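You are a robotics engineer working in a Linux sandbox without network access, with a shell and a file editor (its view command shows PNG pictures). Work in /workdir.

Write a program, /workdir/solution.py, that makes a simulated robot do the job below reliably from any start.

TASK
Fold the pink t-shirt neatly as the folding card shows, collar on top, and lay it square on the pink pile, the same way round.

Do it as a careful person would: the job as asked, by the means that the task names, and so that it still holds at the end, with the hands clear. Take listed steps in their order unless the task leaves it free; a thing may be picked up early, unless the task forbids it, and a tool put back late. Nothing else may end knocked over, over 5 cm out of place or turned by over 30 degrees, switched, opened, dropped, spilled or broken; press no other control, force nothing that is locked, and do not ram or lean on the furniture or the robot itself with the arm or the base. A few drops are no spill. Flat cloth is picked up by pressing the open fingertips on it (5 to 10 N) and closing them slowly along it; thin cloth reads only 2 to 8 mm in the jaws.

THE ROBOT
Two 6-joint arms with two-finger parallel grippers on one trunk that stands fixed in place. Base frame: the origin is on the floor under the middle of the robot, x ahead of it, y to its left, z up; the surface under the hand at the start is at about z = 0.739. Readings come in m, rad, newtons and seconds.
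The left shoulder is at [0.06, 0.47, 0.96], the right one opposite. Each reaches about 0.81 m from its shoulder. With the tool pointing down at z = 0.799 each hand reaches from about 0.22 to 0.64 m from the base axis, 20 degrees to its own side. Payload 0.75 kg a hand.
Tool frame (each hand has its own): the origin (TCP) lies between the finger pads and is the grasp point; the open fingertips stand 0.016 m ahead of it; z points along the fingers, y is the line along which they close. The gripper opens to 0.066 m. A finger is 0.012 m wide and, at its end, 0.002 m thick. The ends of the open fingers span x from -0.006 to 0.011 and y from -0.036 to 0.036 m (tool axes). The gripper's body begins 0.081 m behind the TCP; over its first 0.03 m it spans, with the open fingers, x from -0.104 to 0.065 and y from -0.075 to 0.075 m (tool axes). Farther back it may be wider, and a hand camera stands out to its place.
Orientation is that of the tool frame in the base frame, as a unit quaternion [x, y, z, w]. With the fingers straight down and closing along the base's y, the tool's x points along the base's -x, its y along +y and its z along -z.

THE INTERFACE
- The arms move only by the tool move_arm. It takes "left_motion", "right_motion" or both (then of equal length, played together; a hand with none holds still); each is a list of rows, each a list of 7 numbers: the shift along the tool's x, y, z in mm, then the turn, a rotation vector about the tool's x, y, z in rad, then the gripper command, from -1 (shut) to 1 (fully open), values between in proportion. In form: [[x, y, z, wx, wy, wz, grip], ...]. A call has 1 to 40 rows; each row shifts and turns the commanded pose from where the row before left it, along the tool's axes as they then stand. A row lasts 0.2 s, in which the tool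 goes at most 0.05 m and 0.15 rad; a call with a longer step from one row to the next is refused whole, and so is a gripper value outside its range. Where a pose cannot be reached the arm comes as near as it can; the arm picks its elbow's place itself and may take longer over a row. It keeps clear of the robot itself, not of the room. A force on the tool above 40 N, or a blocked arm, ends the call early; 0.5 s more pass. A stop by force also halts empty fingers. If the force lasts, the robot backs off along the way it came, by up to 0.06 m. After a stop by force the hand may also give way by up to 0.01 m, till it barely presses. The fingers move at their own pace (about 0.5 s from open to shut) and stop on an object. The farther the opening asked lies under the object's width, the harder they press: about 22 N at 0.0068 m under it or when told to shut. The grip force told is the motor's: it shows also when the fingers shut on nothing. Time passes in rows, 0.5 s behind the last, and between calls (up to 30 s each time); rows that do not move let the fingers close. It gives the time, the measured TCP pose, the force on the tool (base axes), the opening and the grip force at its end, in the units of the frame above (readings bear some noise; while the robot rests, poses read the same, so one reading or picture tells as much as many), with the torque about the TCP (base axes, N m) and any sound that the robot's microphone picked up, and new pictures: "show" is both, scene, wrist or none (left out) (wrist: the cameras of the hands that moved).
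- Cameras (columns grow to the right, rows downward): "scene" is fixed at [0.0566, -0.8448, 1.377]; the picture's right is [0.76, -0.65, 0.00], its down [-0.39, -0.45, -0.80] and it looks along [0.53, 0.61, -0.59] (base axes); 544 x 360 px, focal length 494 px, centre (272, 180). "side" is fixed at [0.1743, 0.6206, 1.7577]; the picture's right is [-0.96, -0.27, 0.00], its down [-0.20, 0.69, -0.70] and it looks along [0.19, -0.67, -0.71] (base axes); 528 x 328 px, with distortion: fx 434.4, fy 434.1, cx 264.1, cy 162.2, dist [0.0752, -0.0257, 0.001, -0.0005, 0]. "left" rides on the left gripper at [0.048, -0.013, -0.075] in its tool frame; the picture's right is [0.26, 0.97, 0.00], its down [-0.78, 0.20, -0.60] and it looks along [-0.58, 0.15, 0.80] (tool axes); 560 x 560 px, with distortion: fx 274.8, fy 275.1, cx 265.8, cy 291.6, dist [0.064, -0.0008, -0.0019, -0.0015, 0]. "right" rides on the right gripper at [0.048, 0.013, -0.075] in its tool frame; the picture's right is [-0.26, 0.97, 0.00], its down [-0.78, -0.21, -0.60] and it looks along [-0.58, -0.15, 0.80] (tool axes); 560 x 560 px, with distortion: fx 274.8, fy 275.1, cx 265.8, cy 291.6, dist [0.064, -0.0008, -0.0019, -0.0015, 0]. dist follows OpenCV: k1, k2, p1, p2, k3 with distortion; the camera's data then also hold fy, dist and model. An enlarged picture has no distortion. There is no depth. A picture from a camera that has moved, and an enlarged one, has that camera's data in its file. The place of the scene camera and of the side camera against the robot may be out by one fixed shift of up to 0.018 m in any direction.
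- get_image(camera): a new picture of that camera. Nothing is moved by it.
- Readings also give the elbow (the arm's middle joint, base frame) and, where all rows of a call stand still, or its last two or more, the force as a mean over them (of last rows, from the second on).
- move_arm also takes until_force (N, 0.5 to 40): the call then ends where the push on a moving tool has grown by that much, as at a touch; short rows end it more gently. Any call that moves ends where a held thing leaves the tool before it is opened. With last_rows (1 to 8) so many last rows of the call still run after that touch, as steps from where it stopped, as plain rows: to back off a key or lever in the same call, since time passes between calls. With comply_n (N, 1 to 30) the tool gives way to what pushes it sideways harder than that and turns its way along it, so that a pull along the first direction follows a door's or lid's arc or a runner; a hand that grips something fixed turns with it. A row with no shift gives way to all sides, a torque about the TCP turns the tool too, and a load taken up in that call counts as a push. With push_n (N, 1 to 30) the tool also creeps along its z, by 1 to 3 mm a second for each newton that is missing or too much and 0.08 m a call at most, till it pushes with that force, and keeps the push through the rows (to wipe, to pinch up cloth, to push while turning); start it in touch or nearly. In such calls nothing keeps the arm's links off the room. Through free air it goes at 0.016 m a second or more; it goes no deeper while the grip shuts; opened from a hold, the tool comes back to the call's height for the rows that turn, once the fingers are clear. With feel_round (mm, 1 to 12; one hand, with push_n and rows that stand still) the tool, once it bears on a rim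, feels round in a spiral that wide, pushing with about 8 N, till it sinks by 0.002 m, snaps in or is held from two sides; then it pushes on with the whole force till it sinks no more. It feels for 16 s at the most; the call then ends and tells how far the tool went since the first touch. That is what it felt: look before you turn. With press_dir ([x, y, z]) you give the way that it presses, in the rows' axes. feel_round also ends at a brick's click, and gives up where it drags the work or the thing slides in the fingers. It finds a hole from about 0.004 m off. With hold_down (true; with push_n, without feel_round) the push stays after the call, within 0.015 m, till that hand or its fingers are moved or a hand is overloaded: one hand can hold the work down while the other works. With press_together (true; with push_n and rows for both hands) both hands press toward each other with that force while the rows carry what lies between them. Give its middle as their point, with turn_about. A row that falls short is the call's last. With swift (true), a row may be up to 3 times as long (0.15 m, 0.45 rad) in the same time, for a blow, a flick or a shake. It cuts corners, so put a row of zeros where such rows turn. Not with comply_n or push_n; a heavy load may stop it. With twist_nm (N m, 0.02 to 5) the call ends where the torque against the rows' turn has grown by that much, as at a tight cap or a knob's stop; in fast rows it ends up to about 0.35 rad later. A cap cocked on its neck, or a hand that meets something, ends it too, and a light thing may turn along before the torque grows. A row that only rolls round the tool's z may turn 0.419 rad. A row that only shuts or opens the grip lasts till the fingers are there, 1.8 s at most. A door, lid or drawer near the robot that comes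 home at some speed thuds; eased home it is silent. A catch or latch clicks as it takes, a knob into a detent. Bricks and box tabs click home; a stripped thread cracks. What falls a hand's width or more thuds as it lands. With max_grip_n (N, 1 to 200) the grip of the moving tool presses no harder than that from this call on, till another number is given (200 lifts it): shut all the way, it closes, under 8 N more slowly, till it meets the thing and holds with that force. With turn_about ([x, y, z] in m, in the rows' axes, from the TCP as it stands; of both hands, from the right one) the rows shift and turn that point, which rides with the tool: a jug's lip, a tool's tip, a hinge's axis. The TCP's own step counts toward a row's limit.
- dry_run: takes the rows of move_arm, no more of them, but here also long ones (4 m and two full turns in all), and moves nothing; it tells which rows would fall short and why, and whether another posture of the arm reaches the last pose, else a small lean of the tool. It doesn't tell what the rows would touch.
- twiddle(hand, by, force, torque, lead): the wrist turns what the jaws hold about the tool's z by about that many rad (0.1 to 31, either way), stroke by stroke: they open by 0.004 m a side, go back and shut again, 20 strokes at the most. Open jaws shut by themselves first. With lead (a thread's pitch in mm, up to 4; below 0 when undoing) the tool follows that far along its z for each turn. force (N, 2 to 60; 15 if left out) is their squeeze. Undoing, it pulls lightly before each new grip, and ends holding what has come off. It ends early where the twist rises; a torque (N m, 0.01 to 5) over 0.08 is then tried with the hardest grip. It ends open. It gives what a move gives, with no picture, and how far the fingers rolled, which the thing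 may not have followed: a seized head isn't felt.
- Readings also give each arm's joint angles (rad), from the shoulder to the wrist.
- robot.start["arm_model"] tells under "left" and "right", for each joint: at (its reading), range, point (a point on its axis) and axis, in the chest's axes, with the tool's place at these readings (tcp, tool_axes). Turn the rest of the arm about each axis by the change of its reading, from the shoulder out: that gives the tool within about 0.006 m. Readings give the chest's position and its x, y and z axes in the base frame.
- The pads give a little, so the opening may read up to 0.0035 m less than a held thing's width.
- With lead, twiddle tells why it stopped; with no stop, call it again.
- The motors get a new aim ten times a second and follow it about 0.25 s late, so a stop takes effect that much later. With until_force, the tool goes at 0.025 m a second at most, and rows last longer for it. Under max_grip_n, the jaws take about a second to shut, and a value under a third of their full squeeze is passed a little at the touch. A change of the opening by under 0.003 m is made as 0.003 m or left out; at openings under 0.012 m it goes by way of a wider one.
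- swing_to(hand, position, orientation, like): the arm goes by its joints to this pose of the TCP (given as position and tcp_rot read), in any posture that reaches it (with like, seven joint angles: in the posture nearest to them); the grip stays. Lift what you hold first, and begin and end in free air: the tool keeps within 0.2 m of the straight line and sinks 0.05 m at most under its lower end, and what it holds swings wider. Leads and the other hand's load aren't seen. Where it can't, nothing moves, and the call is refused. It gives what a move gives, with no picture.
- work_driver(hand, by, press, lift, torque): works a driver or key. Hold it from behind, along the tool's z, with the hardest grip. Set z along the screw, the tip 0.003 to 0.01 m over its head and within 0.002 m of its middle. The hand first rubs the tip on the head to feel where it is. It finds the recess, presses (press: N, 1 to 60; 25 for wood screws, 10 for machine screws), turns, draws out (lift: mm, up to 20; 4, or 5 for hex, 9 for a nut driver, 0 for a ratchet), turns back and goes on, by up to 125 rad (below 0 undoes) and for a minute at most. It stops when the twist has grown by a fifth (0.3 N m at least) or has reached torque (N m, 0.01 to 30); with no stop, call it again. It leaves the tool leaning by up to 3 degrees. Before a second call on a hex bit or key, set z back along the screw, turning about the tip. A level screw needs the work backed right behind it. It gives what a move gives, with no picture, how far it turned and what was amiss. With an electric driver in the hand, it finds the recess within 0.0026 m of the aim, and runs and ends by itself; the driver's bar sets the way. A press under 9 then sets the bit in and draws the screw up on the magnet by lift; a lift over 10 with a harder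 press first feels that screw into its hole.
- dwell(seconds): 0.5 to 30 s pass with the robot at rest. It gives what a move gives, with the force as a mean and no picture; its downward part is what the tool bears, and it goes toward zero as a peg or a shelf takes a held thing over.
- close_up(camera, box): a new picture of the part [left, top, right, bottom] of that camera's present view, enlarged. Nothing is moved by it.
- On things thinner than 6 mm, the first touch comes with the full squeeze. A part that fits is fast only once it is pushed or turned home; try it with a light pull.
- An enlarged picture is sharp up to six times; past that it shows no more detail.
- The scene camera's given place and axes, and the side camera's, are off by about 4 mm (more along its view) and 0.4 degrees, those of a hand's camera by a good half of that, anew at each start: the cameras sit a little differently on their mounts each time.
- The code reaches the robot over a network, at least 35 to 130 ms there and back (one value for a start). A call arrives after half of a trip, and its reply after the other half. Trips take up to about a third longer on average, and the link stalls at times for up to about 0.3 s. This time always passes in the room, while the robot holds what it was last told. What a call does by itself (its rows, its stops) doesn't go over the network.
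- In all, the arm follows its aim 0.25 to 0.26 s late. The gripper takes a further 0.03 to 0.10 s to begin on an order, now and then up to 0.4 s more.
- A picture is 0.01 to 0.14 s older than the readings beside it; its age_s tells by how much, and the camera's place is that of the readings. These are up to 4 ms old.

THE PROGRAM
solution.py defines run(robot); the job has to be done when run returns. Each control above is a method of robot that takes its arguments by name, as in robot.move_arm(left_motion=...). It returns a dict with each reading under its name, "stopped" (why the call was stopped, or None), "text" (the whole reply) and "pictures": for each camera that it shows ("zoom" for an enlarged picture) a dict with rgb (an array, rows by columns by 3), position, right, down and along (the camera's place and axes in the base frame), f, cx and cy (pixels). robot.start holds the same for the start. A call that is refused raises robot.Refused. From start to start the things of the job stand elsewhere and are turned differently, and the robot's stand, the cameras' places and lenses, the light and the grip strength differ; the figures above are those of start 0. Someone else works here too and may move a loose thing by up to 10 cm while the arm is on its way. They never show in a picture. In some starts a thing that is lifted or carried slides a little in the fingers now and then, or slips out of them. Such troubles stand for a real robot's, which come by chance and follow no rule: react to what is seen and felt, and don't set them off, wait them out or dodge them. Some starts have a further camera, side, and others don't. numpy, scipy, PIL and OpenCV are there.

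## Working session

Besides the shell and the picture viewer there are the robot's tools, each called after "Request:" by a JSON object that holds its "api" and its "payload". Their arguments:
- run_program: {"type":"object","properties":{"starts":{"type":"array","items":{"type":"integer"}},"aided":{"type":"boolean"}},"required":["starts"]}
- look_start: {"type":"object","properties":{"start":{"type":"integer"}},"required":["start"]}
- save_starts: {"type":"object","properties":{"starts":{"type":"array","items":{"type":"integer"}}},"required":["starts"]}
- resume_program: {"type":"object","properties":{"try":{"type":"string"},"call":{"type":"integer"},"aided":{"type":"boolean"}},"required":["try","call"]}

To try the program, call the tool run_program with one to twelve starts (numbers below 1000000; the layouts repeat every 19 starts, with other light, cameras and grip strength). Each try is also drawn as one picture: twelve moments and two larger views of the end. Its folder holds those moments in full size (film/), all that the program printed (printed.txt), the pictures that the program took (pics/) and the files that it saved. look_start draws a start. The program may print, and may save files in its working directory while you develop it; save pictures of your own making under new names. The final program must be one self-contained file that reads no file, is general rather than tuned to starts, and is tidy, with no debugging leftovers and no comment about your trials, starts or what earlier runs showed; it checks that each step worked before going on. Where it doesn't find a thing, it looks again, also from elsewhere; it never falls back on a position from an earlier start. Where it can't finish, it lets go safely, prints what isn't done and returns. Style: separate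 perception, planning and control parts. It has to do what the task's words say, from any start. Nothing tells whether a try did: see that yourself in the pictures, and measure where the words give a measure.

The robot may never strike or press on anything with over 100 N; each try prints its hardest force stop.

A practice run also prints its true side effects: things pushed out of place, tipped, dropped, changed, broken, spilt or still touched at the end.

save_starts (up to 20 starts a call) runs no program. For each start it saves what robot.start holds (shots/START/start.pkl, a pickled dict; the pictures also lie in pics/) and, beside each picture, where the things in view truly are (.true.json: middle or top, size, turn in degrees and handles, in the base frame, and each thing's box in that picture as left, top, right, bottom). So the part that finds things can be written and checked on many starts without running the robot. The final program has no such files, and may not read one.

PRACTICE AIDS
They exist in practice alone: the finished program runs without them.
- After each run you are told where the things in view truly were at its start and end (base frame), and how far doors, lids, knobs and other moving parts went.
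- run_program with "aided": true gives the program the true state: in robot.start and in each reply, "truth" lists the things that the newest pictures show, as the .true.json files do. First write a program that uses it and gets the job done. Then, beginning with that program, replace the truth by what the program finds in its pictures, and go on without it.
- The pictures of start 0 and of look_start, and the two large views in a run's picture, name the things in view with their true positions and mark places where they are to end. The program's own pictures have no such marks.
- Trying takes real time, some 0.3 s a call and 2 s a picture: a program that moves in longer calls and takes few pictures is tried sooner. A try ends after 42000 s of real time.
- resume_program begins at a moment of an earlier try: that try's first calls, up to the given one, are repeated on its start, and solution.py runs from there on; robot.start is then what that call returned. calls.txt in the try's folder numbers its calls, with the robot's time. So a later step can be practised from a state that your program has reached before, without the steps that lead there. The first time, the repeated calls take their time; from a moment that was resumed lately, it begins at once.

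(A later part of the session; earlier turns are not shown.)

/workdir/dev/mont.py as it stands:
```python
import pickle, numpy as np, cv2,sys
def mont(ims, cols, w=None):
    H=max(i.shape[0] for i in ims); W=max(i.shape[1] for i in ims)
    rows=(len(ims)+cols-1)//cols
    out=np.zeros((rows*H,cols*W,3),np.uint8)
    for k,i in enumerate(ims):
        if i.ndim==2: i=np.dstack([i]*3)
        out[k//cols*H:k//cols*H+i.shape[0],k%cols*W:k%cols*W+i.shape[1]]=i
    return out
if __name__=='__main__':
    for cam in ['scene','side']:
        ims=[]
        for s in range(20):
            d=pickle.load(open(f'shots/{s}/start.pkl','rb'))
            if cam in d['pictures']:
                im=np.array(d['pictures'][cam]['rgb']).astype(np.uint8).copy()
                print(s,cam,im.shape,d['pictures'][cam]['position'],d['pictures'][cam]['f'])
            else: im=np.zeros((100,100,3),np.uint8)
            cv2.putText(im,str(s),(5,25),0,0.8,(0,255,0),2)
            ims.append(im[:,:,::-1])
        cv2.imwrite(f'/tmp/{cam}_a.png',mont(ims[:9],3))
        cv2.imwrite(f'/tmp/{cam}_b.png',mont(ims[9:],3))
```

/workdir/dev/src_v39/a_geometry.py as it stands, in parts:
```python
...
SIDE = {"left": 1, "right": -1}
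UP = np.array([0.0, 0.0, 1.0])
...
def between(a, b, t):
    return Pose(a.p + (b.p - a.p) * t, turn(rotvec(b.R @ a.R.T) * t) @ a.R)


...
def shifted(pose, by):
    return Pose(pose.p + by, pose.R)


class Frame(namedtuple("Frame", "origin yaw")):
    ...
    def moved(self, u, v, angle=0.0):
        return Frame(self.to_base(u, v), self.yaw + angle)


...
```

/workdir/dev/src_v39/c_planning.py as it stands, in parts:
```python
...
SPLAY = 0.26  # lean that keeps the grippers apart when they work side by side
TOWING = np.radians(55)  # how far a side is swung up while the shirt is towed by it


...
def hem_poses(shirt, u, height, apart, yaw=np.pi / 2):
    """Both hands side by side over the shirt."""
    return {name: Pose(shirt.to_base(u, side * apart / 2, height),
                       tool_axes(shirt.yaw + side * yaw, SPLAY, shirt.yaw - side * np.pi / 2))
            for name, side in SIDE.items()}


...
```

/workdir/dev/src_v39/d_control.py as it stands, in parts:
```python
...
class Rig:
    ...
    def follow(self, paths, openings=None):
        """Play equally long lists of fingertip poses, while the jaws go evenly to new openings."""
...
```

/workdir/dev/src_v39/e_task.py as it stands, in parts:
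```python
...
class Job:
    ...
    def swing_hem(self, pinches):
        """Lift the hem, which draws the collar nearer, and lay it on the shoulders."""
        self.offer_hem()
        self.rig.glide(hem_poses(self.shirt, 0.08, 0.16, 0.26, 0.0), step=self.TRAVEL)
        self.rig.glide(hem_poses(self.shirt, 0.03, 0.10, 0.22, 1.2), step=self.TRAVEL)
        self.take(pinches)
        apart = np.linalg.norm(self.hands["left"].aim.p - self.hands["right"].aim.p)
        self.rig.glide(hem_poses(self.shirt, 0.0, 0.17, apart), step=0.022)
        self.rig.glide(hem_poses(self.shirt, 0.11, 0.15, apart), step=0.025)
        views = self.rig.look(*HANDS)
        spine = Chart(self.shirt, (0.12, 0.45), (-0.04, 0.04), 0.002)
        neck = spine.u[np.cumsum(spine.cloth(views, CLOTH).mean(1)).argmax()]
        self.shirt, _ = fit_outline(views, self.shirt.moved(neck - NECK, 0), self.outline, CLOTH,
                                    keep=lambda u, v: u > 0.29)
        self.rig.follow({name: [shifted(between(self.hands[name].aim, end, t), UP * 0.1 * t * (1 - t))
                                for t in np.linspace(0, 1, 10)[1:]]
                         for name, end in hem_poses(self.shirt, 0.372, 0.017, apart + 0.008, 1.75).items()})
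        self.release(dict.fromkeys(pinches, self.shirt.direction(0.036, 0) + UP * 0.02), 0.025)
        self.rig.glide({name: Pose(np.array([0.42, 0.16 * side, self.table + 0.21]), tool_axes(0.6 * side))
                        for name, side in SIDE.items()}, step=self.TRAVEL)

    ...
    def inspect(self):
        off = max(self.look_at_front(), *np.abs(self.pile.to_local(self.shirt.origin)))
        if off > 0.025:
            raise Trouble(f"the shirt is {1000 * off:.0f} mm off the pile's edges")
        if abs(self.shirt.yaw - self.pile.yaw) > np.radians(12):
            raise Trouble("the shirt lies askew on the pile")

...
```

View /tmp/m.png

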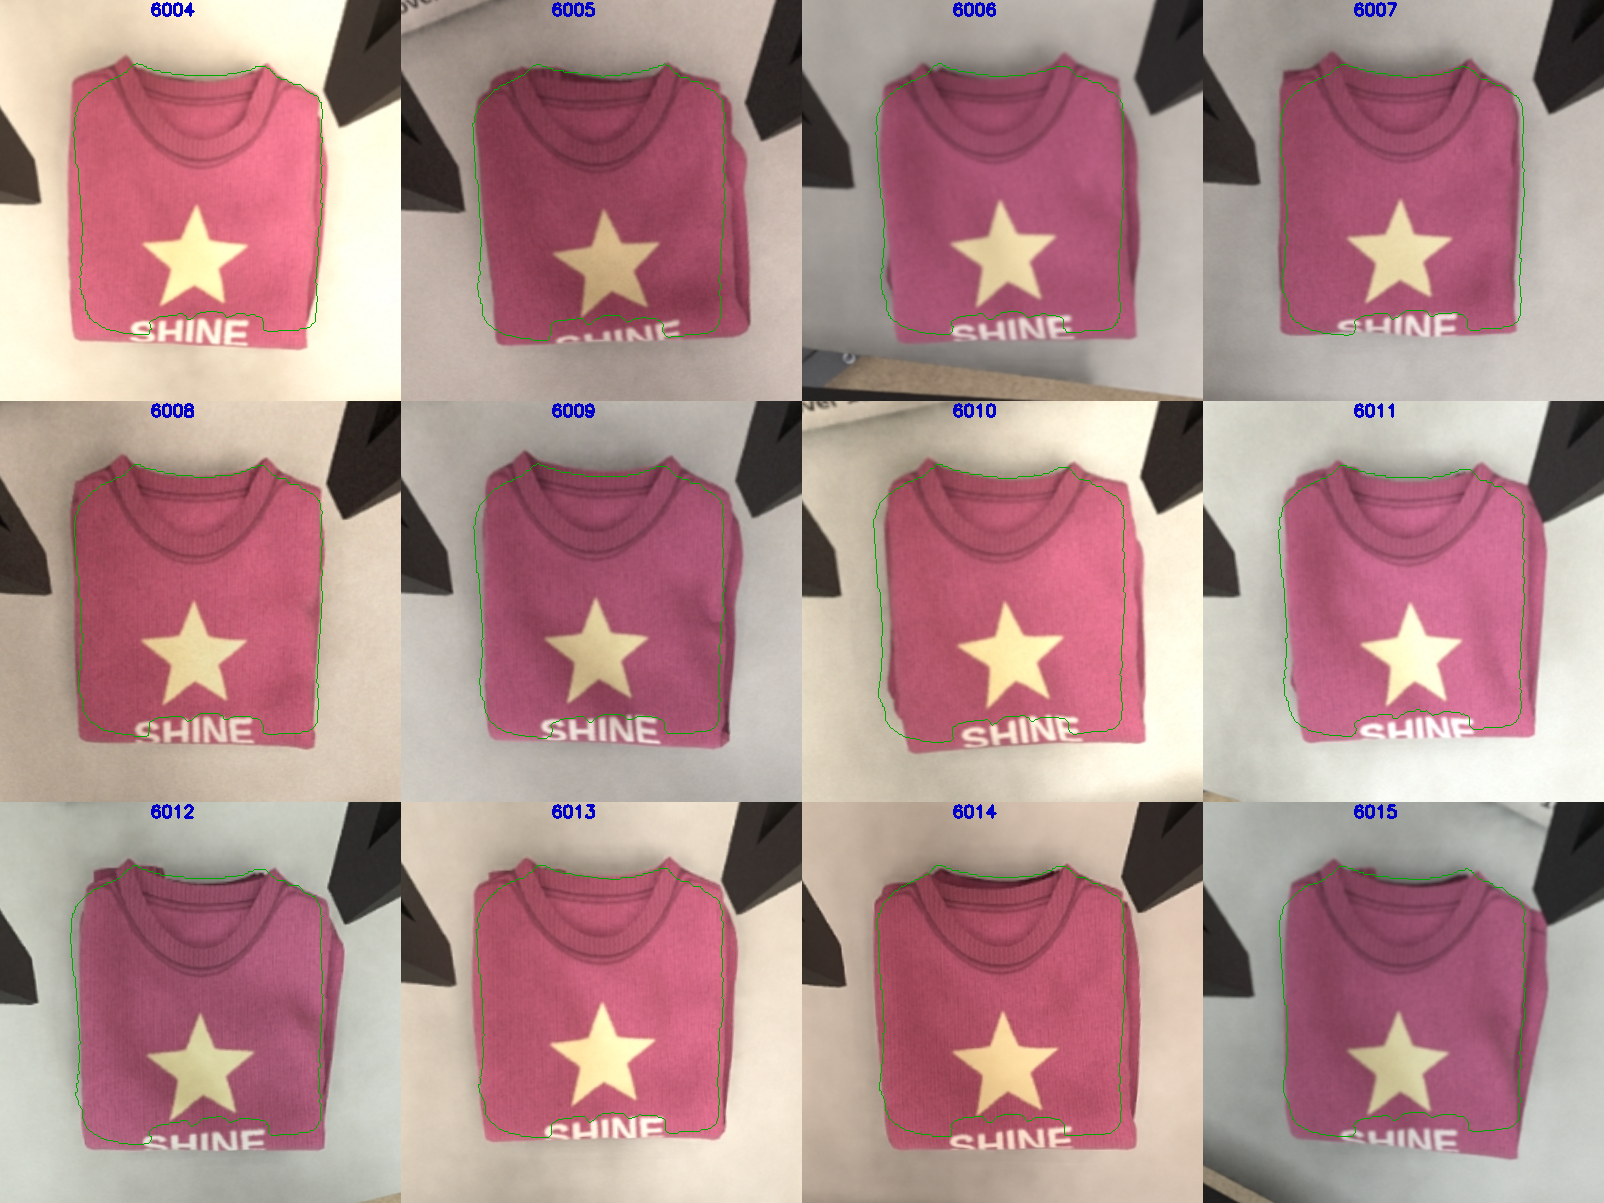

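View /workdir/runs/039_start6005/film.png

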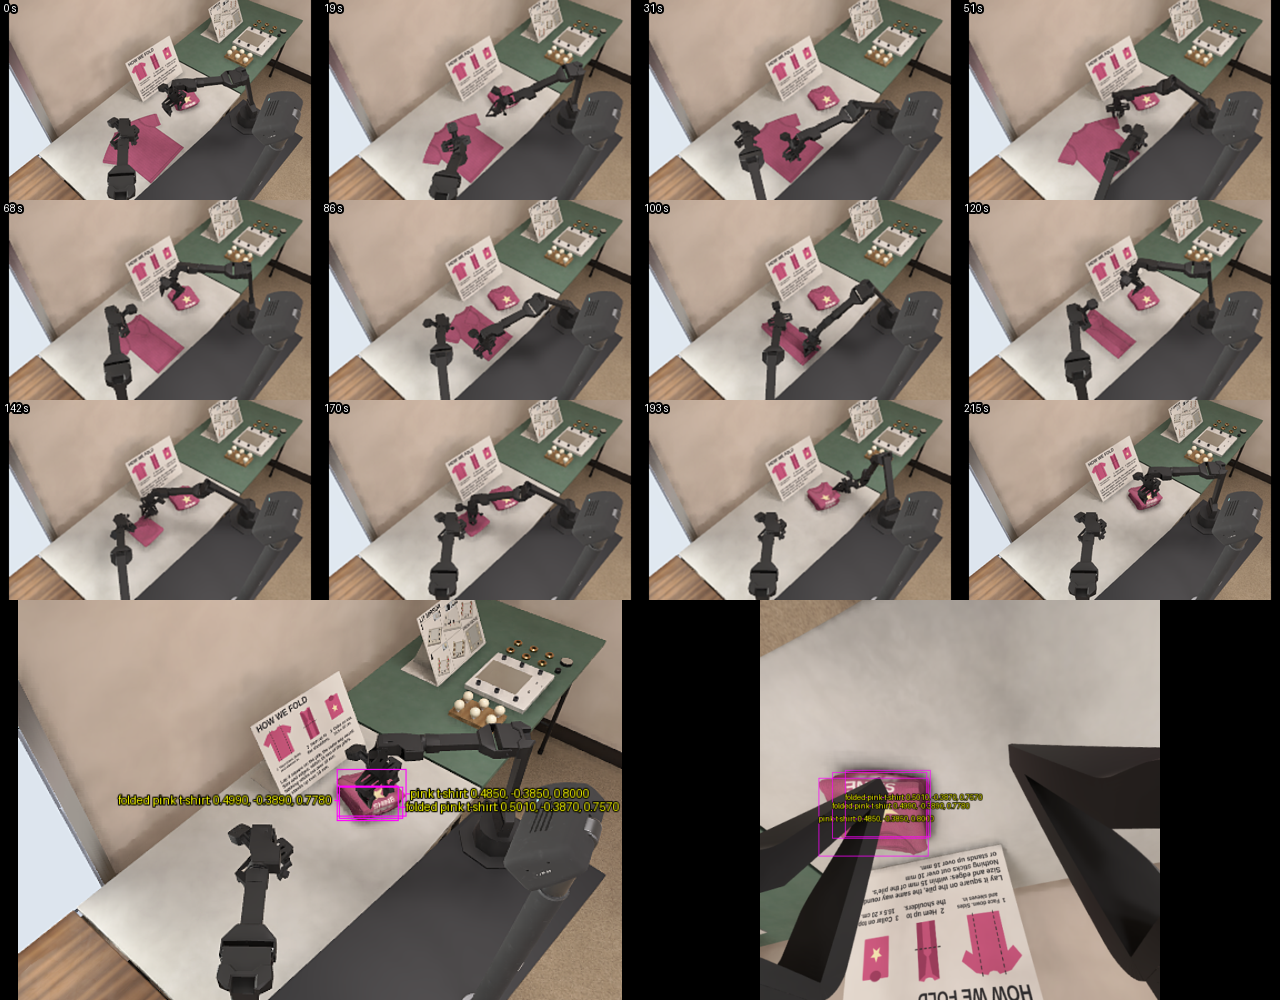

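```bash
cd /workdir && cat dev/wid.py; cat dev/mm.py; ls -d runs/03[2-8]* | sed 's/_start.*//' | uniq -c; cat dev/hooks.py
```

```text
import sys,glob,cv2,numpy as np,os
from scipy import ndimage
for run in sorted(r for p in sys.argv[1].split(',') for r in glob.glob(f'/workdir/runs/{p}*')):
    out=[]
    for pat in ('P?','E1','E2'):
        f=sorted(glob.glob(f'{run}/s_{pat}.png'),key=os.path.getmtime)
        if not f: continue
        b,g,r=np.moveaxis(cv2.GaussianBlur(cv2.imread(f[-1]).astype(np.float32),(0,0),1),-1,0); d=r-g
        m=ndimage.binary_fill_holes(d>0.55*np.median(d[150:200,150:300])); l=ndimage.label(m)[0]; m=l==l[200,228]
        pts=np.argwhere(m).astype(np.float32); (cx,cy),(a,b),ang=cv2.minAreaRect(pts)
        e=[np.flatnonzero(m[int((160-u)/.7)])[[0,-1]] for u in (-75,0,50)]
        out.append(f"{pat} {min(a,b)*.7:.0f}x{max(a,b)*.7:.0f} "+' '.join(f'{160-x[0]*.7:.0f}:{160-x[1]*.7:.0f}' for x in e))
    print(run[-13:],' | '.join(out))
import sys,cv2,glob,re,numpy as np,os
sys.path.insert(0,'/workdir/dev')
from mont import mont
# usage: mm.py runprefix cols size tag...   (a tag with * takes the newest match)
runs=sorted([r for p in sys.argv[1].split(',') for r in glob.glob(f'/workdir/runs/{p}'+('' if 'start' in p else '*'))],key=lambda r:(r.split('/')[-1][:3],int(re.findall(r'start(\d+)',r)[0]))); cols=int(sys.argv[2]); S=int(sys.argv[3])
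ims=[]
for run in runs:
    for n in sys.argv[4:]:
        f=sorted(glob.glob(f'{run}/s_{n}.png'),key=os.path.getmtime)
        im=cv2.imread(f[-1]) if f else np.zeros((S//2,S,3),np.uint8)
        k=S/max(im.shape[:2])
        im=cv2.resize(im,None,fx=k,fy=k,interpolation=cv2.INTER_AREA if k<1 else cv2.INTER_CUBIC)
        cv2.putText(im,re.findall(r'start(\d+)',run)[0]+' '+(f[-1].split('/s_')[1][:-4] if f else ''),(3,13),0,0.45,(0,200,0),1); ims.append(im)
cv2.imwrite('/tmp/m.png',mont(ims,cols))
      1 runs/032
      1 runs/033
     12 runs/034
     12 runs/035
     12 runs/036
     12 runs/038
_J=[]; _stage=['A',0]
def tag():
    _stage[1]+=1; return f'{_stage[0]}{_stage[1]}'
def hook(owner,name,before=None,after=None):
    f=getattr(owner,name) if owner else globals()[name]
    def g(*a,**k):
        if before: before(*a,**k)
        try: r=f(*a,**k)
        except Trouble as e: say('TROUBLE',name,e); raise
        if after: after(r,*a,**k)
        return r
    setattr(owner,name,g) if owner else globals().__setitem__(name,g)
def stage(n): _stage[:]=[n,0]; say('==',n)
def _init(r,job,robot):
    _J.append(job); robot.rig=job.rig
def _surveyed(r,job):
    job.rig.robot.cams={c:job.rig.calibration.place(View(c,p)) for c,p in job.rig.robot.start['pictures'].items() if c not in HANDS}
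    say('calib',fs(job.shirt),job.table,tlocal(job.rig,job.shirt))
def save_state(job):
    r=job.rig; pk=lambda f:None if f is None else tuple(f)
    last=dict(r.robot.last_move,pictures={})
    pickle.dump(dict(start=dict(r.robot.start),last=last,errors={h:m.errors for h,m in r.models.items()},fixed=r.calibration.fixed,
        hands={h:dict(command=tuple(H.command),aim=tuple(H.aim),aim_q=H.aim_q,lead=H.lead,trim=H.trim,opening=H.opening) for h,H in r.hands.items()},
        job={k:(('F',tuple(v)) if isinstance(v,Frame) else ('V',v)) for k,v in vars(job).items() if k not in ('rig','hands','models')}),open(f'state_{r.robot.n}.pkl','wb'))
def _refound(r,views,frame,poly,h):
    job=_J[0]; f,share=r; t=tag(); small=poly[:,0].min()<-0.05
    if small: top(t,views,f,poly,h,(-.16,.16),(-.16,.16),0.0007); f=f.moved(-MIDDLE,0)
    else: top(t,views,f,poly)
    say(t,'n',job.rig.robot.n,fs(frame),fs(r[0]),f'{share:.2f}',np.round(np.array(misfit(views,r[0],poly,h,job.pile))*1000),tlocal(job.rig,f),edges(views,f,(0.21,0.29,0.36) if small else (0.02,0.1,0.2,0.3,0.36)))
    save_state(job)
def _star(r,view,frame,h):
    job=_J[0]
    if _stage[0]!='E': return
    t=tag(); top(t,[view],frame,PILE,0.008,(-.16,.16),(-.16,.16),0.0007); snap_at(job.rig,t+'s','scene',frame.origin,0.12); T=tshirt(job.rig)
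    if r: say(t,'star',np.round(frame.to_local(r.moved(-STAR,0).origin)*1000),round(np.degrees(r.yaw-frame.yaw),1),np.round(np.array(misfit([view],frame,PACKET,0.008))*1000))
    P=truth(job.rig.robot.last).get('folded pink t-shirt')
    if T and P:
        f=Frame(np.r_[P['centre'][:2],P['foot_top_z'][1]],np.radians(P['yaw']+90)); say(t,'true',np.round(f.to_local(np.array(T['corners']))*1000).astype(int).tolist(),tlocal(job.rig,f))
def _release(job,ways,*a):
    c=np.mean([job.hands[h].aim.p for h in ways],axis=0); snap_at(job.rig,_stage[0]+'rel','scene',c,0.17)
    say('release',fs(job.shirt),tlocal(job.rig,job.shirt))
    _stage[:]=[_stage[0]+'x',0]
hook(Job,'__init__',after=_init); hook(Job,'survey',after=_surveyed); hook(None,'refind',after=_refound); hook(None,'find_star',after=_star)
hook(Job,'fold_side',lambda job,near:stage(near[0].upper())); hook(Job,'fold_hem',lambda job:stage('H')); hook(Job,'lay_on_pile',lambda job:stage('P')); hook(Job,'smooth',lambda job:stage('E'))
hook(Job,'release',_release); hook(Job,'put_back',lambda job,p:say('PUTBACK'))
hook(Job,'take',after=lambda seen,job,P:say('took',{h:(np.round(job.shirt.to_local(seen[h].to_base(*P[h].edge))*1000-P[h].edge*1000).tolist(),job.hands[h].read_opening) for h in P}))
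hook(Job,'look_at_pile',after=lambda r,job,g:say('pile',r,job.pile and (fs(job.pile),round(job.pile.origin[2]-job.table,3),round(job.farthest,3))))
hook(Job,'slide',lambda job,spots,goal,*a:say('slide',fs(job.shirt),fs(goal)))
def _inspected(job):
    rig,pile=job.rig,job.pile
    rig.glide({'left':aimed(np.array([0.33,max(pile.origin[1]+0.42,-0.05),job.table+0.13]),-1.3,pile.origin+[0,0.1,0])},step=0.045)
    v=rig.look('left')[0]; c=v.project(pile.origin); r=0.11*v.matrix[0,0]/np.linalg.norm(pile.origin-v.pose.p)
    snap(rig,'El','left',np.clip([c[0]-1.3*r,c[1]-r,c[0]+1.3*r,c[1]+r],0,560))
hook(Job,'inspect',_inspected)
_run=run
def run(robot): _run(Log(robot))
```

```bash
cd /workdir && python3 dev/mm.py 036 6 300 Hx1 'P?' E1 && python3 dev/wid.py 034,036
```

```text
034_start1008 P? 183x196 98:-84 65:-84 89:-85 | E1 188x195 85:-93 91:-95 90:-91 | E2 188x196 85:-93 91:-95 89:-91
034_start2002 P? 184x205 97:-83 98:-86 96:-83 | E1 191x201 84:-91 93:-95 94:-94 | E2 189x201 81:-93 89:-98 91:-97
034_start2008 P? 181x201 88:-84 88:-90 84:-93 | E1 180x196 89:-77 91:-86 93:-83 | E2 181x196 89:-77 91:-86 94:-83
034_start2019 P? 178x200 91:-82 83:-86 91:-86 | E1 189x196 82:-89 79:-102 82:-99 | E2 189x195 82:-88 80:-101 82:-98
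034_start3002 P? 182x201 92:-84 94:-88 91:-86 | E1 191x197 86:-90 92:-96 94:-88 | E2 188x198 85:-88 91:-96 91:-88
034_start3004 P? 178x202 85:-88 87:-90 88:-86 | E1 183x200 88:-79 89:-88 90:-93 | E2 183x200 89:-79 90:-88 90:-92
034_start3006 P? 177x203 90:-84 86:-86 85:-88 | E1 190x201 86:-86 96:-89 100:-88 | E2 188x200 85:-85 94:-91 96:-91
034_start3007 P? 180x206 95:-83 83:-86 88:-87 | E1 187x202 84:-91 85:-97 86:-97 | E2 187x202 84:-91 84:-98 86:-95
034_start3010 P? 176x203 86:-84 82:-85 85:-86 | E1 186x197 93:-78 89:-91 87:-93 | E2 185x196 92:-79 88:-91 86:-93
034_start3013 P? 183x200 93:-86 90:-90 87:-81 | E1 190x200 89:-87 89:-96 89:-92 | E2 186x197 83:-91 84:-100 82:-93
034_start3018 P? 176x204 86:-86 86:-88 88:-86 | E1 180x198 82:-85 79:-95 79:-98 | E2 180x198 82:-84 80:-95 79:-98
034_start3020 P? 179x204 90:-84 89:-86 89:-89 | E1 184x197 84:-88 86:-95 87:-95 | E2 184x197 84:-88 86:-95 87:-94
036_start5016 P? 178x206 91:-84 89:-86 84:-84 | E1 186x200 94:-79 97:-85 96:-83 | E2 181x199 91:-78 94:-86 91:-81
036_start5017 P? 175x201 91:-84 47:-84 74:-84 | E1 184x201 72:-107 85:-98 94:-83 | E2 187x200 66:-117 76:-106 85:-89
036_start5018 P? 180x201 93:-84 91:-85 86:-85 | E1 186x197 85:-86 83:-99 82:-99 | E2 186x197 85:-86 83:-98 82:-99
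036_start5020 P? 178x205 86:-85 89:-88 86:-88 | E1 185x200 86:-84 90:-90 93:-86 | E2 183x198 84:-84 87:-91 89:-88
036_start5021 P? 179x200 91:-83 91:-86 90:-87 | E1 192x194 86:-85 91:-94 94:-88 | E2 190x195 86:-85 90:-94 93:-88
036_start5024 P? 169x195 84:-84 80:-82 79:-85 | E1 179x196 89:-79 91:-84 92:-86 | E2 177x196 88:-77 89:-84 91:-86
036_start5027 P? 179x198 91:-84 90:-86 86:-85 | E1 191x198 88:-87 89:-95 89:-98 | E2 184x198 88:-86 87:-95 84:-98
036_start5029 P? 178x203 86:-90 86:-91 84:-86 | E1 178x196 77:-92 82:-95 82:-88 | E2 178x196 77:-91 82:-95 82:-87
036_start5032 P? 170x196 83:-84 84:-85 84:-84 | E1 176x198 70:-93 75:-95 77:-83 | E2 176x199 70:-93 75:-93 78:-83
036_start5033 P? 176x202 86:-86 86:-88 84:-83 | E1 185x194 78:-87 82:-99 82:-100 | E2 185x194 78:-87 82:-99 82:-100
036_start5034 P? 172x198 86:-84 85:-86 84:-83 | E1 180x197 76:-89 77:-95 80:-96 | E2 180x197 77:-87 79:-94 82:-95
036_start5036 P? 175x205 90:-84 50:-84 75:-85 | E1 188x201 70:-108 85:-101 91:-94 | E2 187x201 65:-114 79:-107 86:-91
```

View /tmp/m.png

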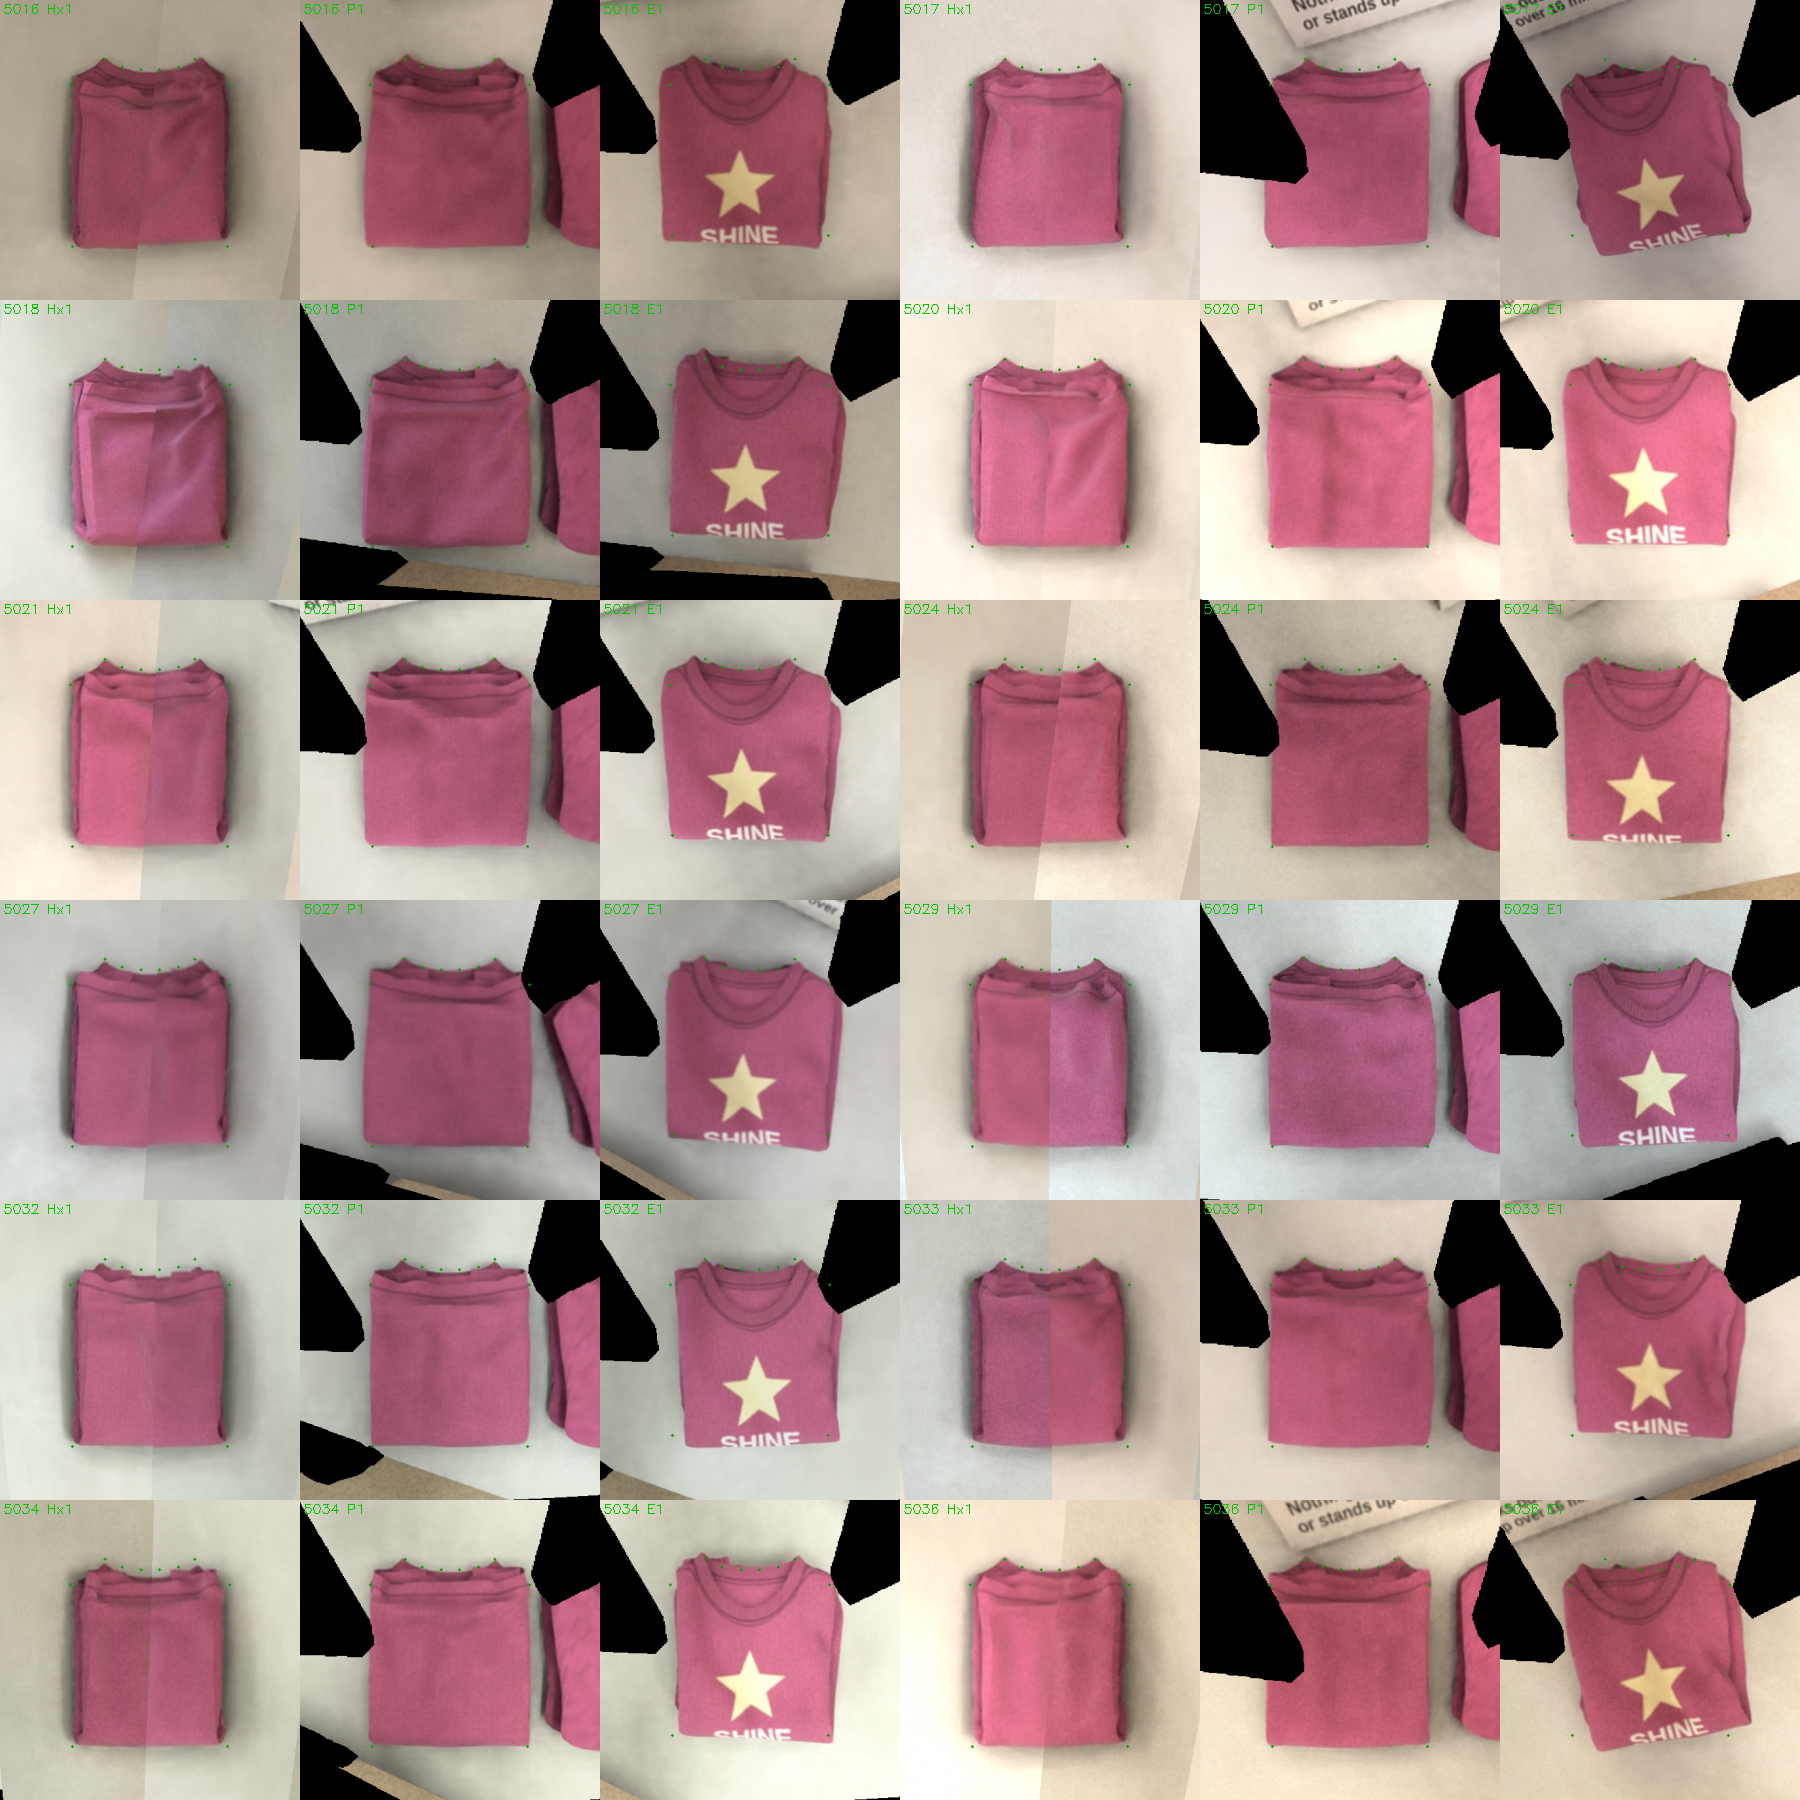

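```bash
cd /workdir && python3 - <<'E'
import sys; sys.path.insert(0,'dev')
from sub import sub
import inspect; print(inspect.getsource(sub))
E
python3 - <<'E'
p='/workdir/dev/src/e_task.py'; s=open(p).read()
old='''        self.rig.follow({name: [shifted(between(self.hands[name].aim, end, t), UP * 0.1 * t * (1 - t))
                                for t in np.linspace(0, 1, 10)[1:]]
                         for name, end in hem_poses(self.shirt, 0.372, 0.017, apart + 0.008, 1.75).items()})
'''
new='''        ends = hem_poses(self.shirt.moved(0, SHEAR * SIDE[self.pile_hand]), 0.372, 0.017, apart + 0.008, 1.75)
        self.rig.follow({name: [shifted(between(self.hands[name].aim, end, t), UP * 0.1 * t * (1 - t))
                                for t in np.linspace(0, 1, 10)[1:]] for name, end in ends.items()})
'''
assert old in s; open(p,'w').write(s.replace(old,new))
p='/workdir/dev/src/c_planning.py'; s=open(p).read()
old='''TOWING = np.radians(55)  # how far a side is swung up while the shirt is towed by it
'''
new=old+'''SHEAR = 0.006  # how far turning the folded shirt over shifts its hem against its shoulders
'''
assert old in s; open(p,'w').write(s.replace(old,new))
E
dev/build.sh
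```

```text
def sub(p,*pairs):
    p='/workdir/dev/src/'+p; s=open(p).read()
    for a,b in pairs:
        if isinstance(a,tuple): i=s.index(a[0]); j=s.index(a[1],i) if a[1] else len(s); s=s[:i]+b+s[j:]
        else: assert a in s,a; s=s.replace(a,b)
    open(p,'w').write(s)

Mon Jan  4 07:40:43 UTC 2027
```

Request:
{"api": "run_program", "payload": {"starts": [6004,6005,6006,6007,6008,6009,6010,6011,6012,6013,6014,6015], "aided": true}}

```text
start 6004: the program ran to its end; ended at 198 s after 144 calls; force stops 0; side effects: none; picture: runs/040_start6004/film.png
truly, at the start (base frame, m): pink t-shirt middle [0.481, 0.065, 0.735], its own corners (two of the hem, then the upper outer ends) [[0.246, -0.031, 0.734], [0.32, 0.261, 0.735], [0.636, 0.263, 0.735], [0.523, -0.183, 0.735]], the middle of its top edge [0.656, 0.02, 0.734], 100% lying open; folded pink t-shirt middle [0.414, -0.42, 0.763], turned -107.0 degrees; folded pink t-shirt middle [0.418, -0.417, 0.742], turned -109.0 degrees
truly, at the end (base frame, m): pink t-shirt middle [0.402, -0.421, 0.786], its own corners (two of the hem, then the upper outer ends) [[0.504, -0.407, 0.778], [0.471, -0.476, 0.786], [0.445, -0.391, 0.782], [0.417, -0.463, 0.786]], the middle of its top edge [0.492, -0.449, 0.775], 28% lying open; folded pink t-shirt middle [0.414, -0.42, 0.763], turned -107.0 degrees; folded pink t-shirt middle [0.418, -0.417, 0.742], turned -109.0 degrees
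Done: the shirt is folded and lies square on the pile.

start 6005: the program ran to its end; ended at 214 s after 151 calls; force stops 0; side effects: none; picture: runs/040_start6005/film.png
truly, at the start (base frame, m): pink t-shirt middle [0.425, 0.074, 0.75], its own corners (two of the hem, then the upper outer ends) [[0.234, -0.094, 0.749], [0.208, 0.206, 0.75], [0.506, 0.312, 0.75], [0.546, -0.147, 0.75]], the middle of its top edge [0.604, 0.09, 0.749], 100% lying open; folded pink t-shirt middle [0.5, -0.379, 0.778], turned -109.0 degrees; folded pink t-shirt middle [0.502, -0.377, 0.757], turned -111.0 degrees
truly, at the end (base frame, m): pink t-shirt middle [0.481, -0.388, 0.801], its own corners (two of the hem, then the upper outer ends) [[0.593, -0.373, 0.801], [0.561, -0.447, 0.8], [0.519, -0.352, 0.798], [0.474, -0.446, 0.805]], the middle of its top edge [0.575, -0.407, 0.796], 27% lying open; folded pink t-shirt middle [0.499, -0.383, 0.778], turned -109.0 degrees; folded pink t-shirt middle [0.501, -0.381, 0.757], turned -111.0 degrees
Done: the shirt is folded and lies square on the pile.

start 6006: the program ran to its end; ended at 240 s after 159 calls; force stops 0; side effects: none; picture: runs/040_start6006/film.png
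truly, at the start (base frame, m): pink t-shirt middle [0.454, -0.11, 0.745], its own corners (two of the hem, then the upper outer ends) [[0.257, -0.27, 0.744], [0.242, 0.03, 0.745], [0.544, 0.125, 0.746], [0.567, -0.335, 0.746]], the middle of its top edge [0.634, -0.101, 0.744], 100% lying open; folded pink t-shirt middle [0.327, -0.516, 0.773], turned -87.0 degrees; folded pink t-shirt middle [0.332, -0.508, 0.753], turned -89.0 degrees
truly, at the end (base frame, m): pink t-shirt middle [0.314, -0.519, 0.796], its own corners (two of the hem, then the upper outer ends) [[0.41, -0.463, 0.789], [0.401, -0.541, 0.791], [0.334, -0.47, 0.794], [0.343, -0.538, 0.797]], the middle of its top edge [0.406, -0.511, 0.786], 27% lying open; folded pink t-shirt middle [0.327, -0.517, 0.773], turned -87.0 degrees; folded pink t-shirt middle [0.332, -0.508, 0.753], turned -89.0 degrees
Done: the shirt is folded and lies square on the pile.

start 6007: the program ran to its end; ended at 241 s after 163 calls; force stops 0; side effects: none; picture: runs/040_start6007/film.png
truly, at the start (base frame, m): pink t-shirt middle [0.426, -0.112, 0.749], its own corners (two of the hem, then the upper outer ends) [[0.205, -0.238, 0.749], [0.239, 0.061, 0.75], [0.552, 0.105, 0.75], [0.5, -0.352, 0.75]], the middle of its top edge [0.605, -0.132, 0.749], 100% lying open; folded pink t-shirt middle [0.379, -0.537, 0.778], turned -83.0 degrees; folded pink t-shirt middle [0.385, -0.53, 0.757], turned -86.0 degrees; folding card middle [0.686, -0.485, 0.88], turned -86.0 degrees
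truly, at the end (base frame, m): pink t-shirt middle [0.373, -0.534, 0.799], its own corners (two of the hem, then the upper outer ends) [[0.464, -0.485, 0.795], [0.465, -0.552, 0.8], [0.398, -0.475, 0.797], [0.405, -0.566, 0.802]], the middle of its top edge [0.469, -0.522, 0.794], 27% lying open; folded pink t-shirt middle [0.379, -0.537, 0.778], turned -83.0 degrees; folded pink t-shirt middle [0.385, -0.53, 0.757], turned -86.0 degrees
Done: the shirt is folded and lies square on the pile.

start 6008: the program ran to its end; ended at 218 s after 142 calls; force stops 0; side effects: none; picture: runs/040_start6008/film.png
truly, at the start (base frame, m): pink t-shirt middle [0.452, -0.059, 0.739], its own corners (two of the hem, then the upper outer ends) [[0.246, -0.208, 0.738], [0.248, 0.093, 0.739], [0.555, 0.17, 0.739], [0.551, -0.29, 0.739]], the middle of its top edge [0.632, -0.06, 0.738], 100% lying open; folded pink t-shirt middle [0.405, -0.519, 0.767], turned -111.0 degrees; folded pink t-shirt middle [0.409, -0.517, 0.746], turned -114.0 degrees
truly, at the end (base frame, m): pink t-shirt middle [0.393, -0.517, 0.789], its own corners (two of the hem, then the upper outer ends) [[0.501, -0.504, 0.784], [0.472, -0.576, 0.785], [0.436, -0.475, 0.788], [0.382, -0.578, 0.792]], the middle of its top edge [0.485, -0.552, 0.788], 27% lying open; folded pink t-shirt middle [0.405, -0.52, 0.767], turned -111.0 degrees; folded pink t-shirt middle [0.408, -0.517, 0.746], turned -114.0 degrees
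Done: the shirt is folded and lies square on the pile.

start 6009: the program ran to its end; ended at 216 s after 153 calls; force stops 0; side effects: none; picture: runs/040_start6009/film.png
truly, at the start (base frame, m): pink t-shirt middle [0.464, -0.016, 0.733], its own corners (two of the hem, then the upper outer ends) [[0.249, -0.153, 0.733], [0.269, 0.148, 0.734], [0.58, 0.207, 0.734], [0.55, -0.252, 0.734]], the middle of its top edge [0.643, -0.028, 0.733], 100% lying open; folded pink t-shirt middle [0.456, -0.442, 0.762], turned -115.0 degrees; folded pink t-shirt middle [0.459, -0.44, 0.741], turned -118.0 degrees
truly, at the end (base frame, m): pink t-shirt middle [0.435, -0.445, 0.784], its own corners (two of the hem, then the upper outer ends) [[0.543, -0.442, 0.784], [0.503, -0.51, 0.774], [0.474, -0.411, 0.784], [0.428, -0.502, 0.786]], the middle of its top edge [0.528, -0.477, 0.779], 28% lying open; folded pink t-shirt middle [0.456, -0.442, 0.762], turned -115.0 degrees; folded pink t-shirt middle [0.459, -0.44, 0.741], turned -118.0 degrees
Done: the shirt is folded and lies square on the pile.

start 6010: the program ran to its end; ended at 214 s after 151 calls; force stops 0; side effects: none; picture: runs/040_start6010/film.png
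truly, at the start (base frame, m): pink t-shirt middle [0.411, 0.066, 0.748], its own corners (two of the hem, then the upper outer ends) [[0.225, -0.107, 0.748], [0.189, 0.192, 0.748], [0.484, 0.307, 0.749], [0.538, -0.15, 0.749]], the middle of its top edge [0.59, 0.088, 0.748], 100% lying open; folded pink t-shirt middle [0.38, -0.455, 0.776], turned -99.0 degrees; folded pink t-shirt middle [0.385, -0.451, 0.756], turned -101.0 degrees; folding card middle [0.636, -0.406, 0.879], turned -87.0 degrees
truly, at the end (base frame, m): pink t-shirt middle [0.368, -0.458, 0.799], its own corners (two of the hem, then the upper outer ends) [[0.471, -0.426, 0.792], [0.451, -0.508, 0.794], [0.405, -0.415, 0.796], [0.36, -0.486, 0.797]], the middle of its top edge [0.466, -0.462, 0.795], 28% lying open; folded pink t-shirt middle [0.38, -0.455, 0.776], turned -99.0 degrees; folded pink t-shirt middle [0.385, -0.451, 0.756], turned -101.0 degrees; folding card middle [0.636, -0.406, 0.879], turned -87.0 degrees
Done: the shirt is folded and lies square on the pile.

start 6011: the program ran to its end; ended at 248 s after 179 calls; force stops 0; side effects: none; picture: runs/040_start6011/film.png
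truly, at the start (base frame, m): pink t-shirt middle [0.496, 0.0, 0.739], its own corners (two of the hem, then the upper outer ends) [[0.319, -0.183, 0.738], [0.269, 0.114, 0.739], [0.557, 0.244, 0.74], [0.634, -0.21, 0.74]], the middle of its top edge [0.673, 0.03, 0.738], 100% lying open; folded pink t-shirt middle [0.452, -0.401, 0.767], turned -68.0 degrees; folded pink t-shirt middle [0.454, -0.391, 0.746], turned -71.0 degrees
truly, at the end (base frame, m): pink t-shirt middle [0.443, -0.406, 0.791], its own corners (two of the hem, then the upper outer ends) [[0.525, -0.331, 0.783], [0.535, -0.398, 0.782], [0.447, -0.342, 0.79], [0.443, -0.459, 0.802]], the middle of its top edge [0.533, -0.375, 0.787], 26% lying open; folded pink t-shirt middle [0.452, -0.401, 0.767], turned -68.0 degrees; folded pink t-shirt middle [0.454, -0.391, 0.746], turned -71.0 degrees
Done: the shirt is folded and lies square on the pile.

start 6012: the program ran to its end; ended at 204 s after 141 calls; force stops 0; side effects: none; picture: runs/040_start6012/film.png
truly, at the start (base frame, m): pink t-shirt middle [0.471, 0.095, 0.744], its own corners (two of the hem, then the upper outer ends) [[0.258, -0.044, 0.744], [0.275, 0.257, 0.744], [0.585, 0.319, 0.745], [0.559, -0.141, 0.745]], the middle of its top edge [0.651, 0.085, 0.743], 100% lying open; folded pink t-shirt middle [0.409, -0.334, 0.772], turned -98.0 degrees; folded pink t-shirt middle [0.414, -0.331, 0.752], turned -101.0 degrees
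truly, at the end (base frame, m): pink t-shirt middle [0.396, -0.34, 0.795], its own corners (two of the hem, then the upper outer ends) [[0.505, -0.314, 0.794], [0.481, -0.391, 0.79], [0.431, -0.292, 0.793], [0.396, -0.396, 0.797]], the middle of its top edge [0.491, -0.351, 0.793], 27% lying open; folded pink t-shirt middle [0.409, -0.335, 0.772], turned -98.0 degrees; folded pink t-shirt middle [0.414, -0.331, 0.752], turned -101.0 degrees
Done: the shirt is folded and lies square on the pile.

start 6013: the program ran to its end; ended at 198 s after 140 calls; force stops 0; side effects: none; picture: runs/040_start6013/film.png
truly, at the start (base frame, m): pink t-shirt middle [0.426, -0.003, 0.751], its own corners (two of the hem, then the upper outer ends) [[0.238, -0.174, 0.75], [0.206, 0.125, 0.751], [0.502, 0.237, 0.752], [0.551, -0.221, 0.752]], the middle of its top edge [0.605, 0.016, 0.75], 100% lying open; folded pink t-shirt middle [0.409, -0.4, 0.779], turned -87.0 degrees; folded pink t-shirt middle [0.414, -0.395, 0.759], turned -89.0 degrees
truly, at the end (base frame, m): pink t-shirt middle [0.399, -0.403, 0.803], its own corners (two of the hem, then the upper outer ends) [[0.49, -0.354, 0.799], [0.493, -0.433, 0.794], [0.427, -0.356, 0.801], [0.42, -0.437, 0.808]], the middle of its top edge [0.494, -0.393, 0.797], 27% lying open; folded pink t-shirt middle [0.409, -0.4, 0.779], turned -87.0 degrees; folded pink t-shirt middle [0.414, -0.395, 0.759], turned -89.0 degrees
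Done: the shirt is folded and lies square on the pile.

start 6014: the program ran to its end; ended at 207 s after 148 calls; force stops 0; side effects: none; picture: runs/040_start6014/film.png
truly, at the start (base frame, m): pink t-shirt middle [0.406, 0.042, 0.743], its own corners (two of the hem, then the upper outer ends) [[0.203, -0.111, 0.743], [0.199, 0.19, 0.744], [0.504, 0.274, 0.744], [0.51, -0.187, 0.744]], the middle of its top edge [0.586, 0.045, 0.743], 100% lying open; folded pink t-shirt middle [0.379, -0.407, 0.772], turned -87.0 degrees; folded pink t-shirt middle [0.385, -0.401, 0.751], turned -90.0 degrees
truly, at the end (base frame, m): pink t-shirt middle [0.365, -0.408, 0.794], its own corners (two of the hem, then the upper outer ends) [[0.457, -0.344, 0.791], [0.455, -0.431, 0.791], [0.391, -0.363, 0.797], [0.384, -0.449, 0.798]], the middle of its top edge [0.461, -0.399, 0.787], 28% lying open; folded pink t-shirt middle [0.379, -0.407, 0.772], turned -87.0 degrees; folded pink t-shirt middle [0.385, -0.402, 0.751], turned -90.0 degrees
Done: the shirt is folded and lies square on the pile.

start 6015: the program ran to its end; ended at 184 s after 136 calls; force stops 0; side effects: none; picture: runs/040_start6015/film.png
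truly, at the start (base frame, m): pink t-shirt middle [0.418, 0.121, 0.751], its own corners (two of the hem, then the upper outer ends) [[0.237, -0.058, 0.751], [0.194, 0.24, 0.752], [0.485, 0.363, 0.752], [0.551, -0.093, 0.752]], the middle of its top edge [0.596, 0.147, 0.751], 100% lying open; folded pink t-shirt middle [0.374, -0.338, 0.78], turned -59.0 degrees; folded pink t-shirt middle [0.375, -0.332, 0.759], turned -61.0 degrees
truly, at the end (base frame, m): pink t-shirt middle [0.36, -0.351, 0.802], its own corners (two of the hem, then the upper outer ends) [[0.416, -0.266, 0.809], [0.454, -0.335, 0.799], [0.358, -0.291, 0.801], [0.398, -0.399, 0.803]], the middle of its top edge [0.446, -0.3, 0.797], 28% lying open; folded pink t-shirt middle [0.374, -0.338, 0.78], turned -59.0 degrees; folded pink t-shirt middle [0.375, -0.332, 0.759], turned -61.0 degrees; folding card middle [0.651, -0.395, 0.882], turned -86.0 degrees
Done: the shirt is folded and lies square on the pile.
```

```bash
cd /workdir && python3 dev/final.py 040
```

```text
start6004 edges(near,far,right,left) [-5.  0. -9.  0.] size [193. 183.] pile [188. 174.] out 12 star [1. 2.] 1 deg
start6005 edges(near,far,right,left) [ -9.   1. -15. -10.] size [202. 181.] pile [193. 176.] out 20 star [-6. -6.] 7 deg
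start6006 edges(near,far,right,left) [-10.  -3.  -3.   3.] size [195. 179.] pile [188. 174.] out 14 star [-5. -0.] 2 deg
start6007 edges(near,far,right,left) [-1.  8.  2.  1.] size [197. 169.] pile [188. 170.] out 15 star [5. 7.] 1 deg
start6008 edges(near,far,right,left) [-7.  3.  1.  4.] size [200. 178.] pile [190. 174.] out 12 star [-3.  2.] 1 deg
start6009 edges(near,far,right,left) [-15.  -4. -15.  -7.] size [203. 184.] pile [191. 176.] out 20 star [-7. -5.] 7 deg
start6010 edges(near,far,right,left) [ -7.   1. -13.  -4.] size [200. 183.] pile [192. 174.] out 13 star [-1.  3.] 7 deg
start6011 edges(near,far,right,left) [ 0.  4.  0. -5.] size [195. 170.] pile [191. 175.] out 9 star [-1.  6.] -1 deg
start6012 edges(near,far,right,left) [ -4.   1. -10.  -7.] size [197. 179.] pile [193. 176.] out 12 star [-4.  1.] 4 deg
start6013 edges(near,far,right,left) [-4.  2. -5.  1.] size [196. 179.] pile [190. 172.] out 11 star [1. 3.] 3 deg
start6014 edges(near,far,right,left) [-8. -2. -2. 11.] size [198. 188.] pile [192. 175.] out 18 star [-4.  4.] 2 deg
start6015 edges(near,far,right,left) [-16.  -1.  -6.  -5.] size [204. 173.] pile [189. 172.] out 24 star [-6.  5.] -1 deg
```

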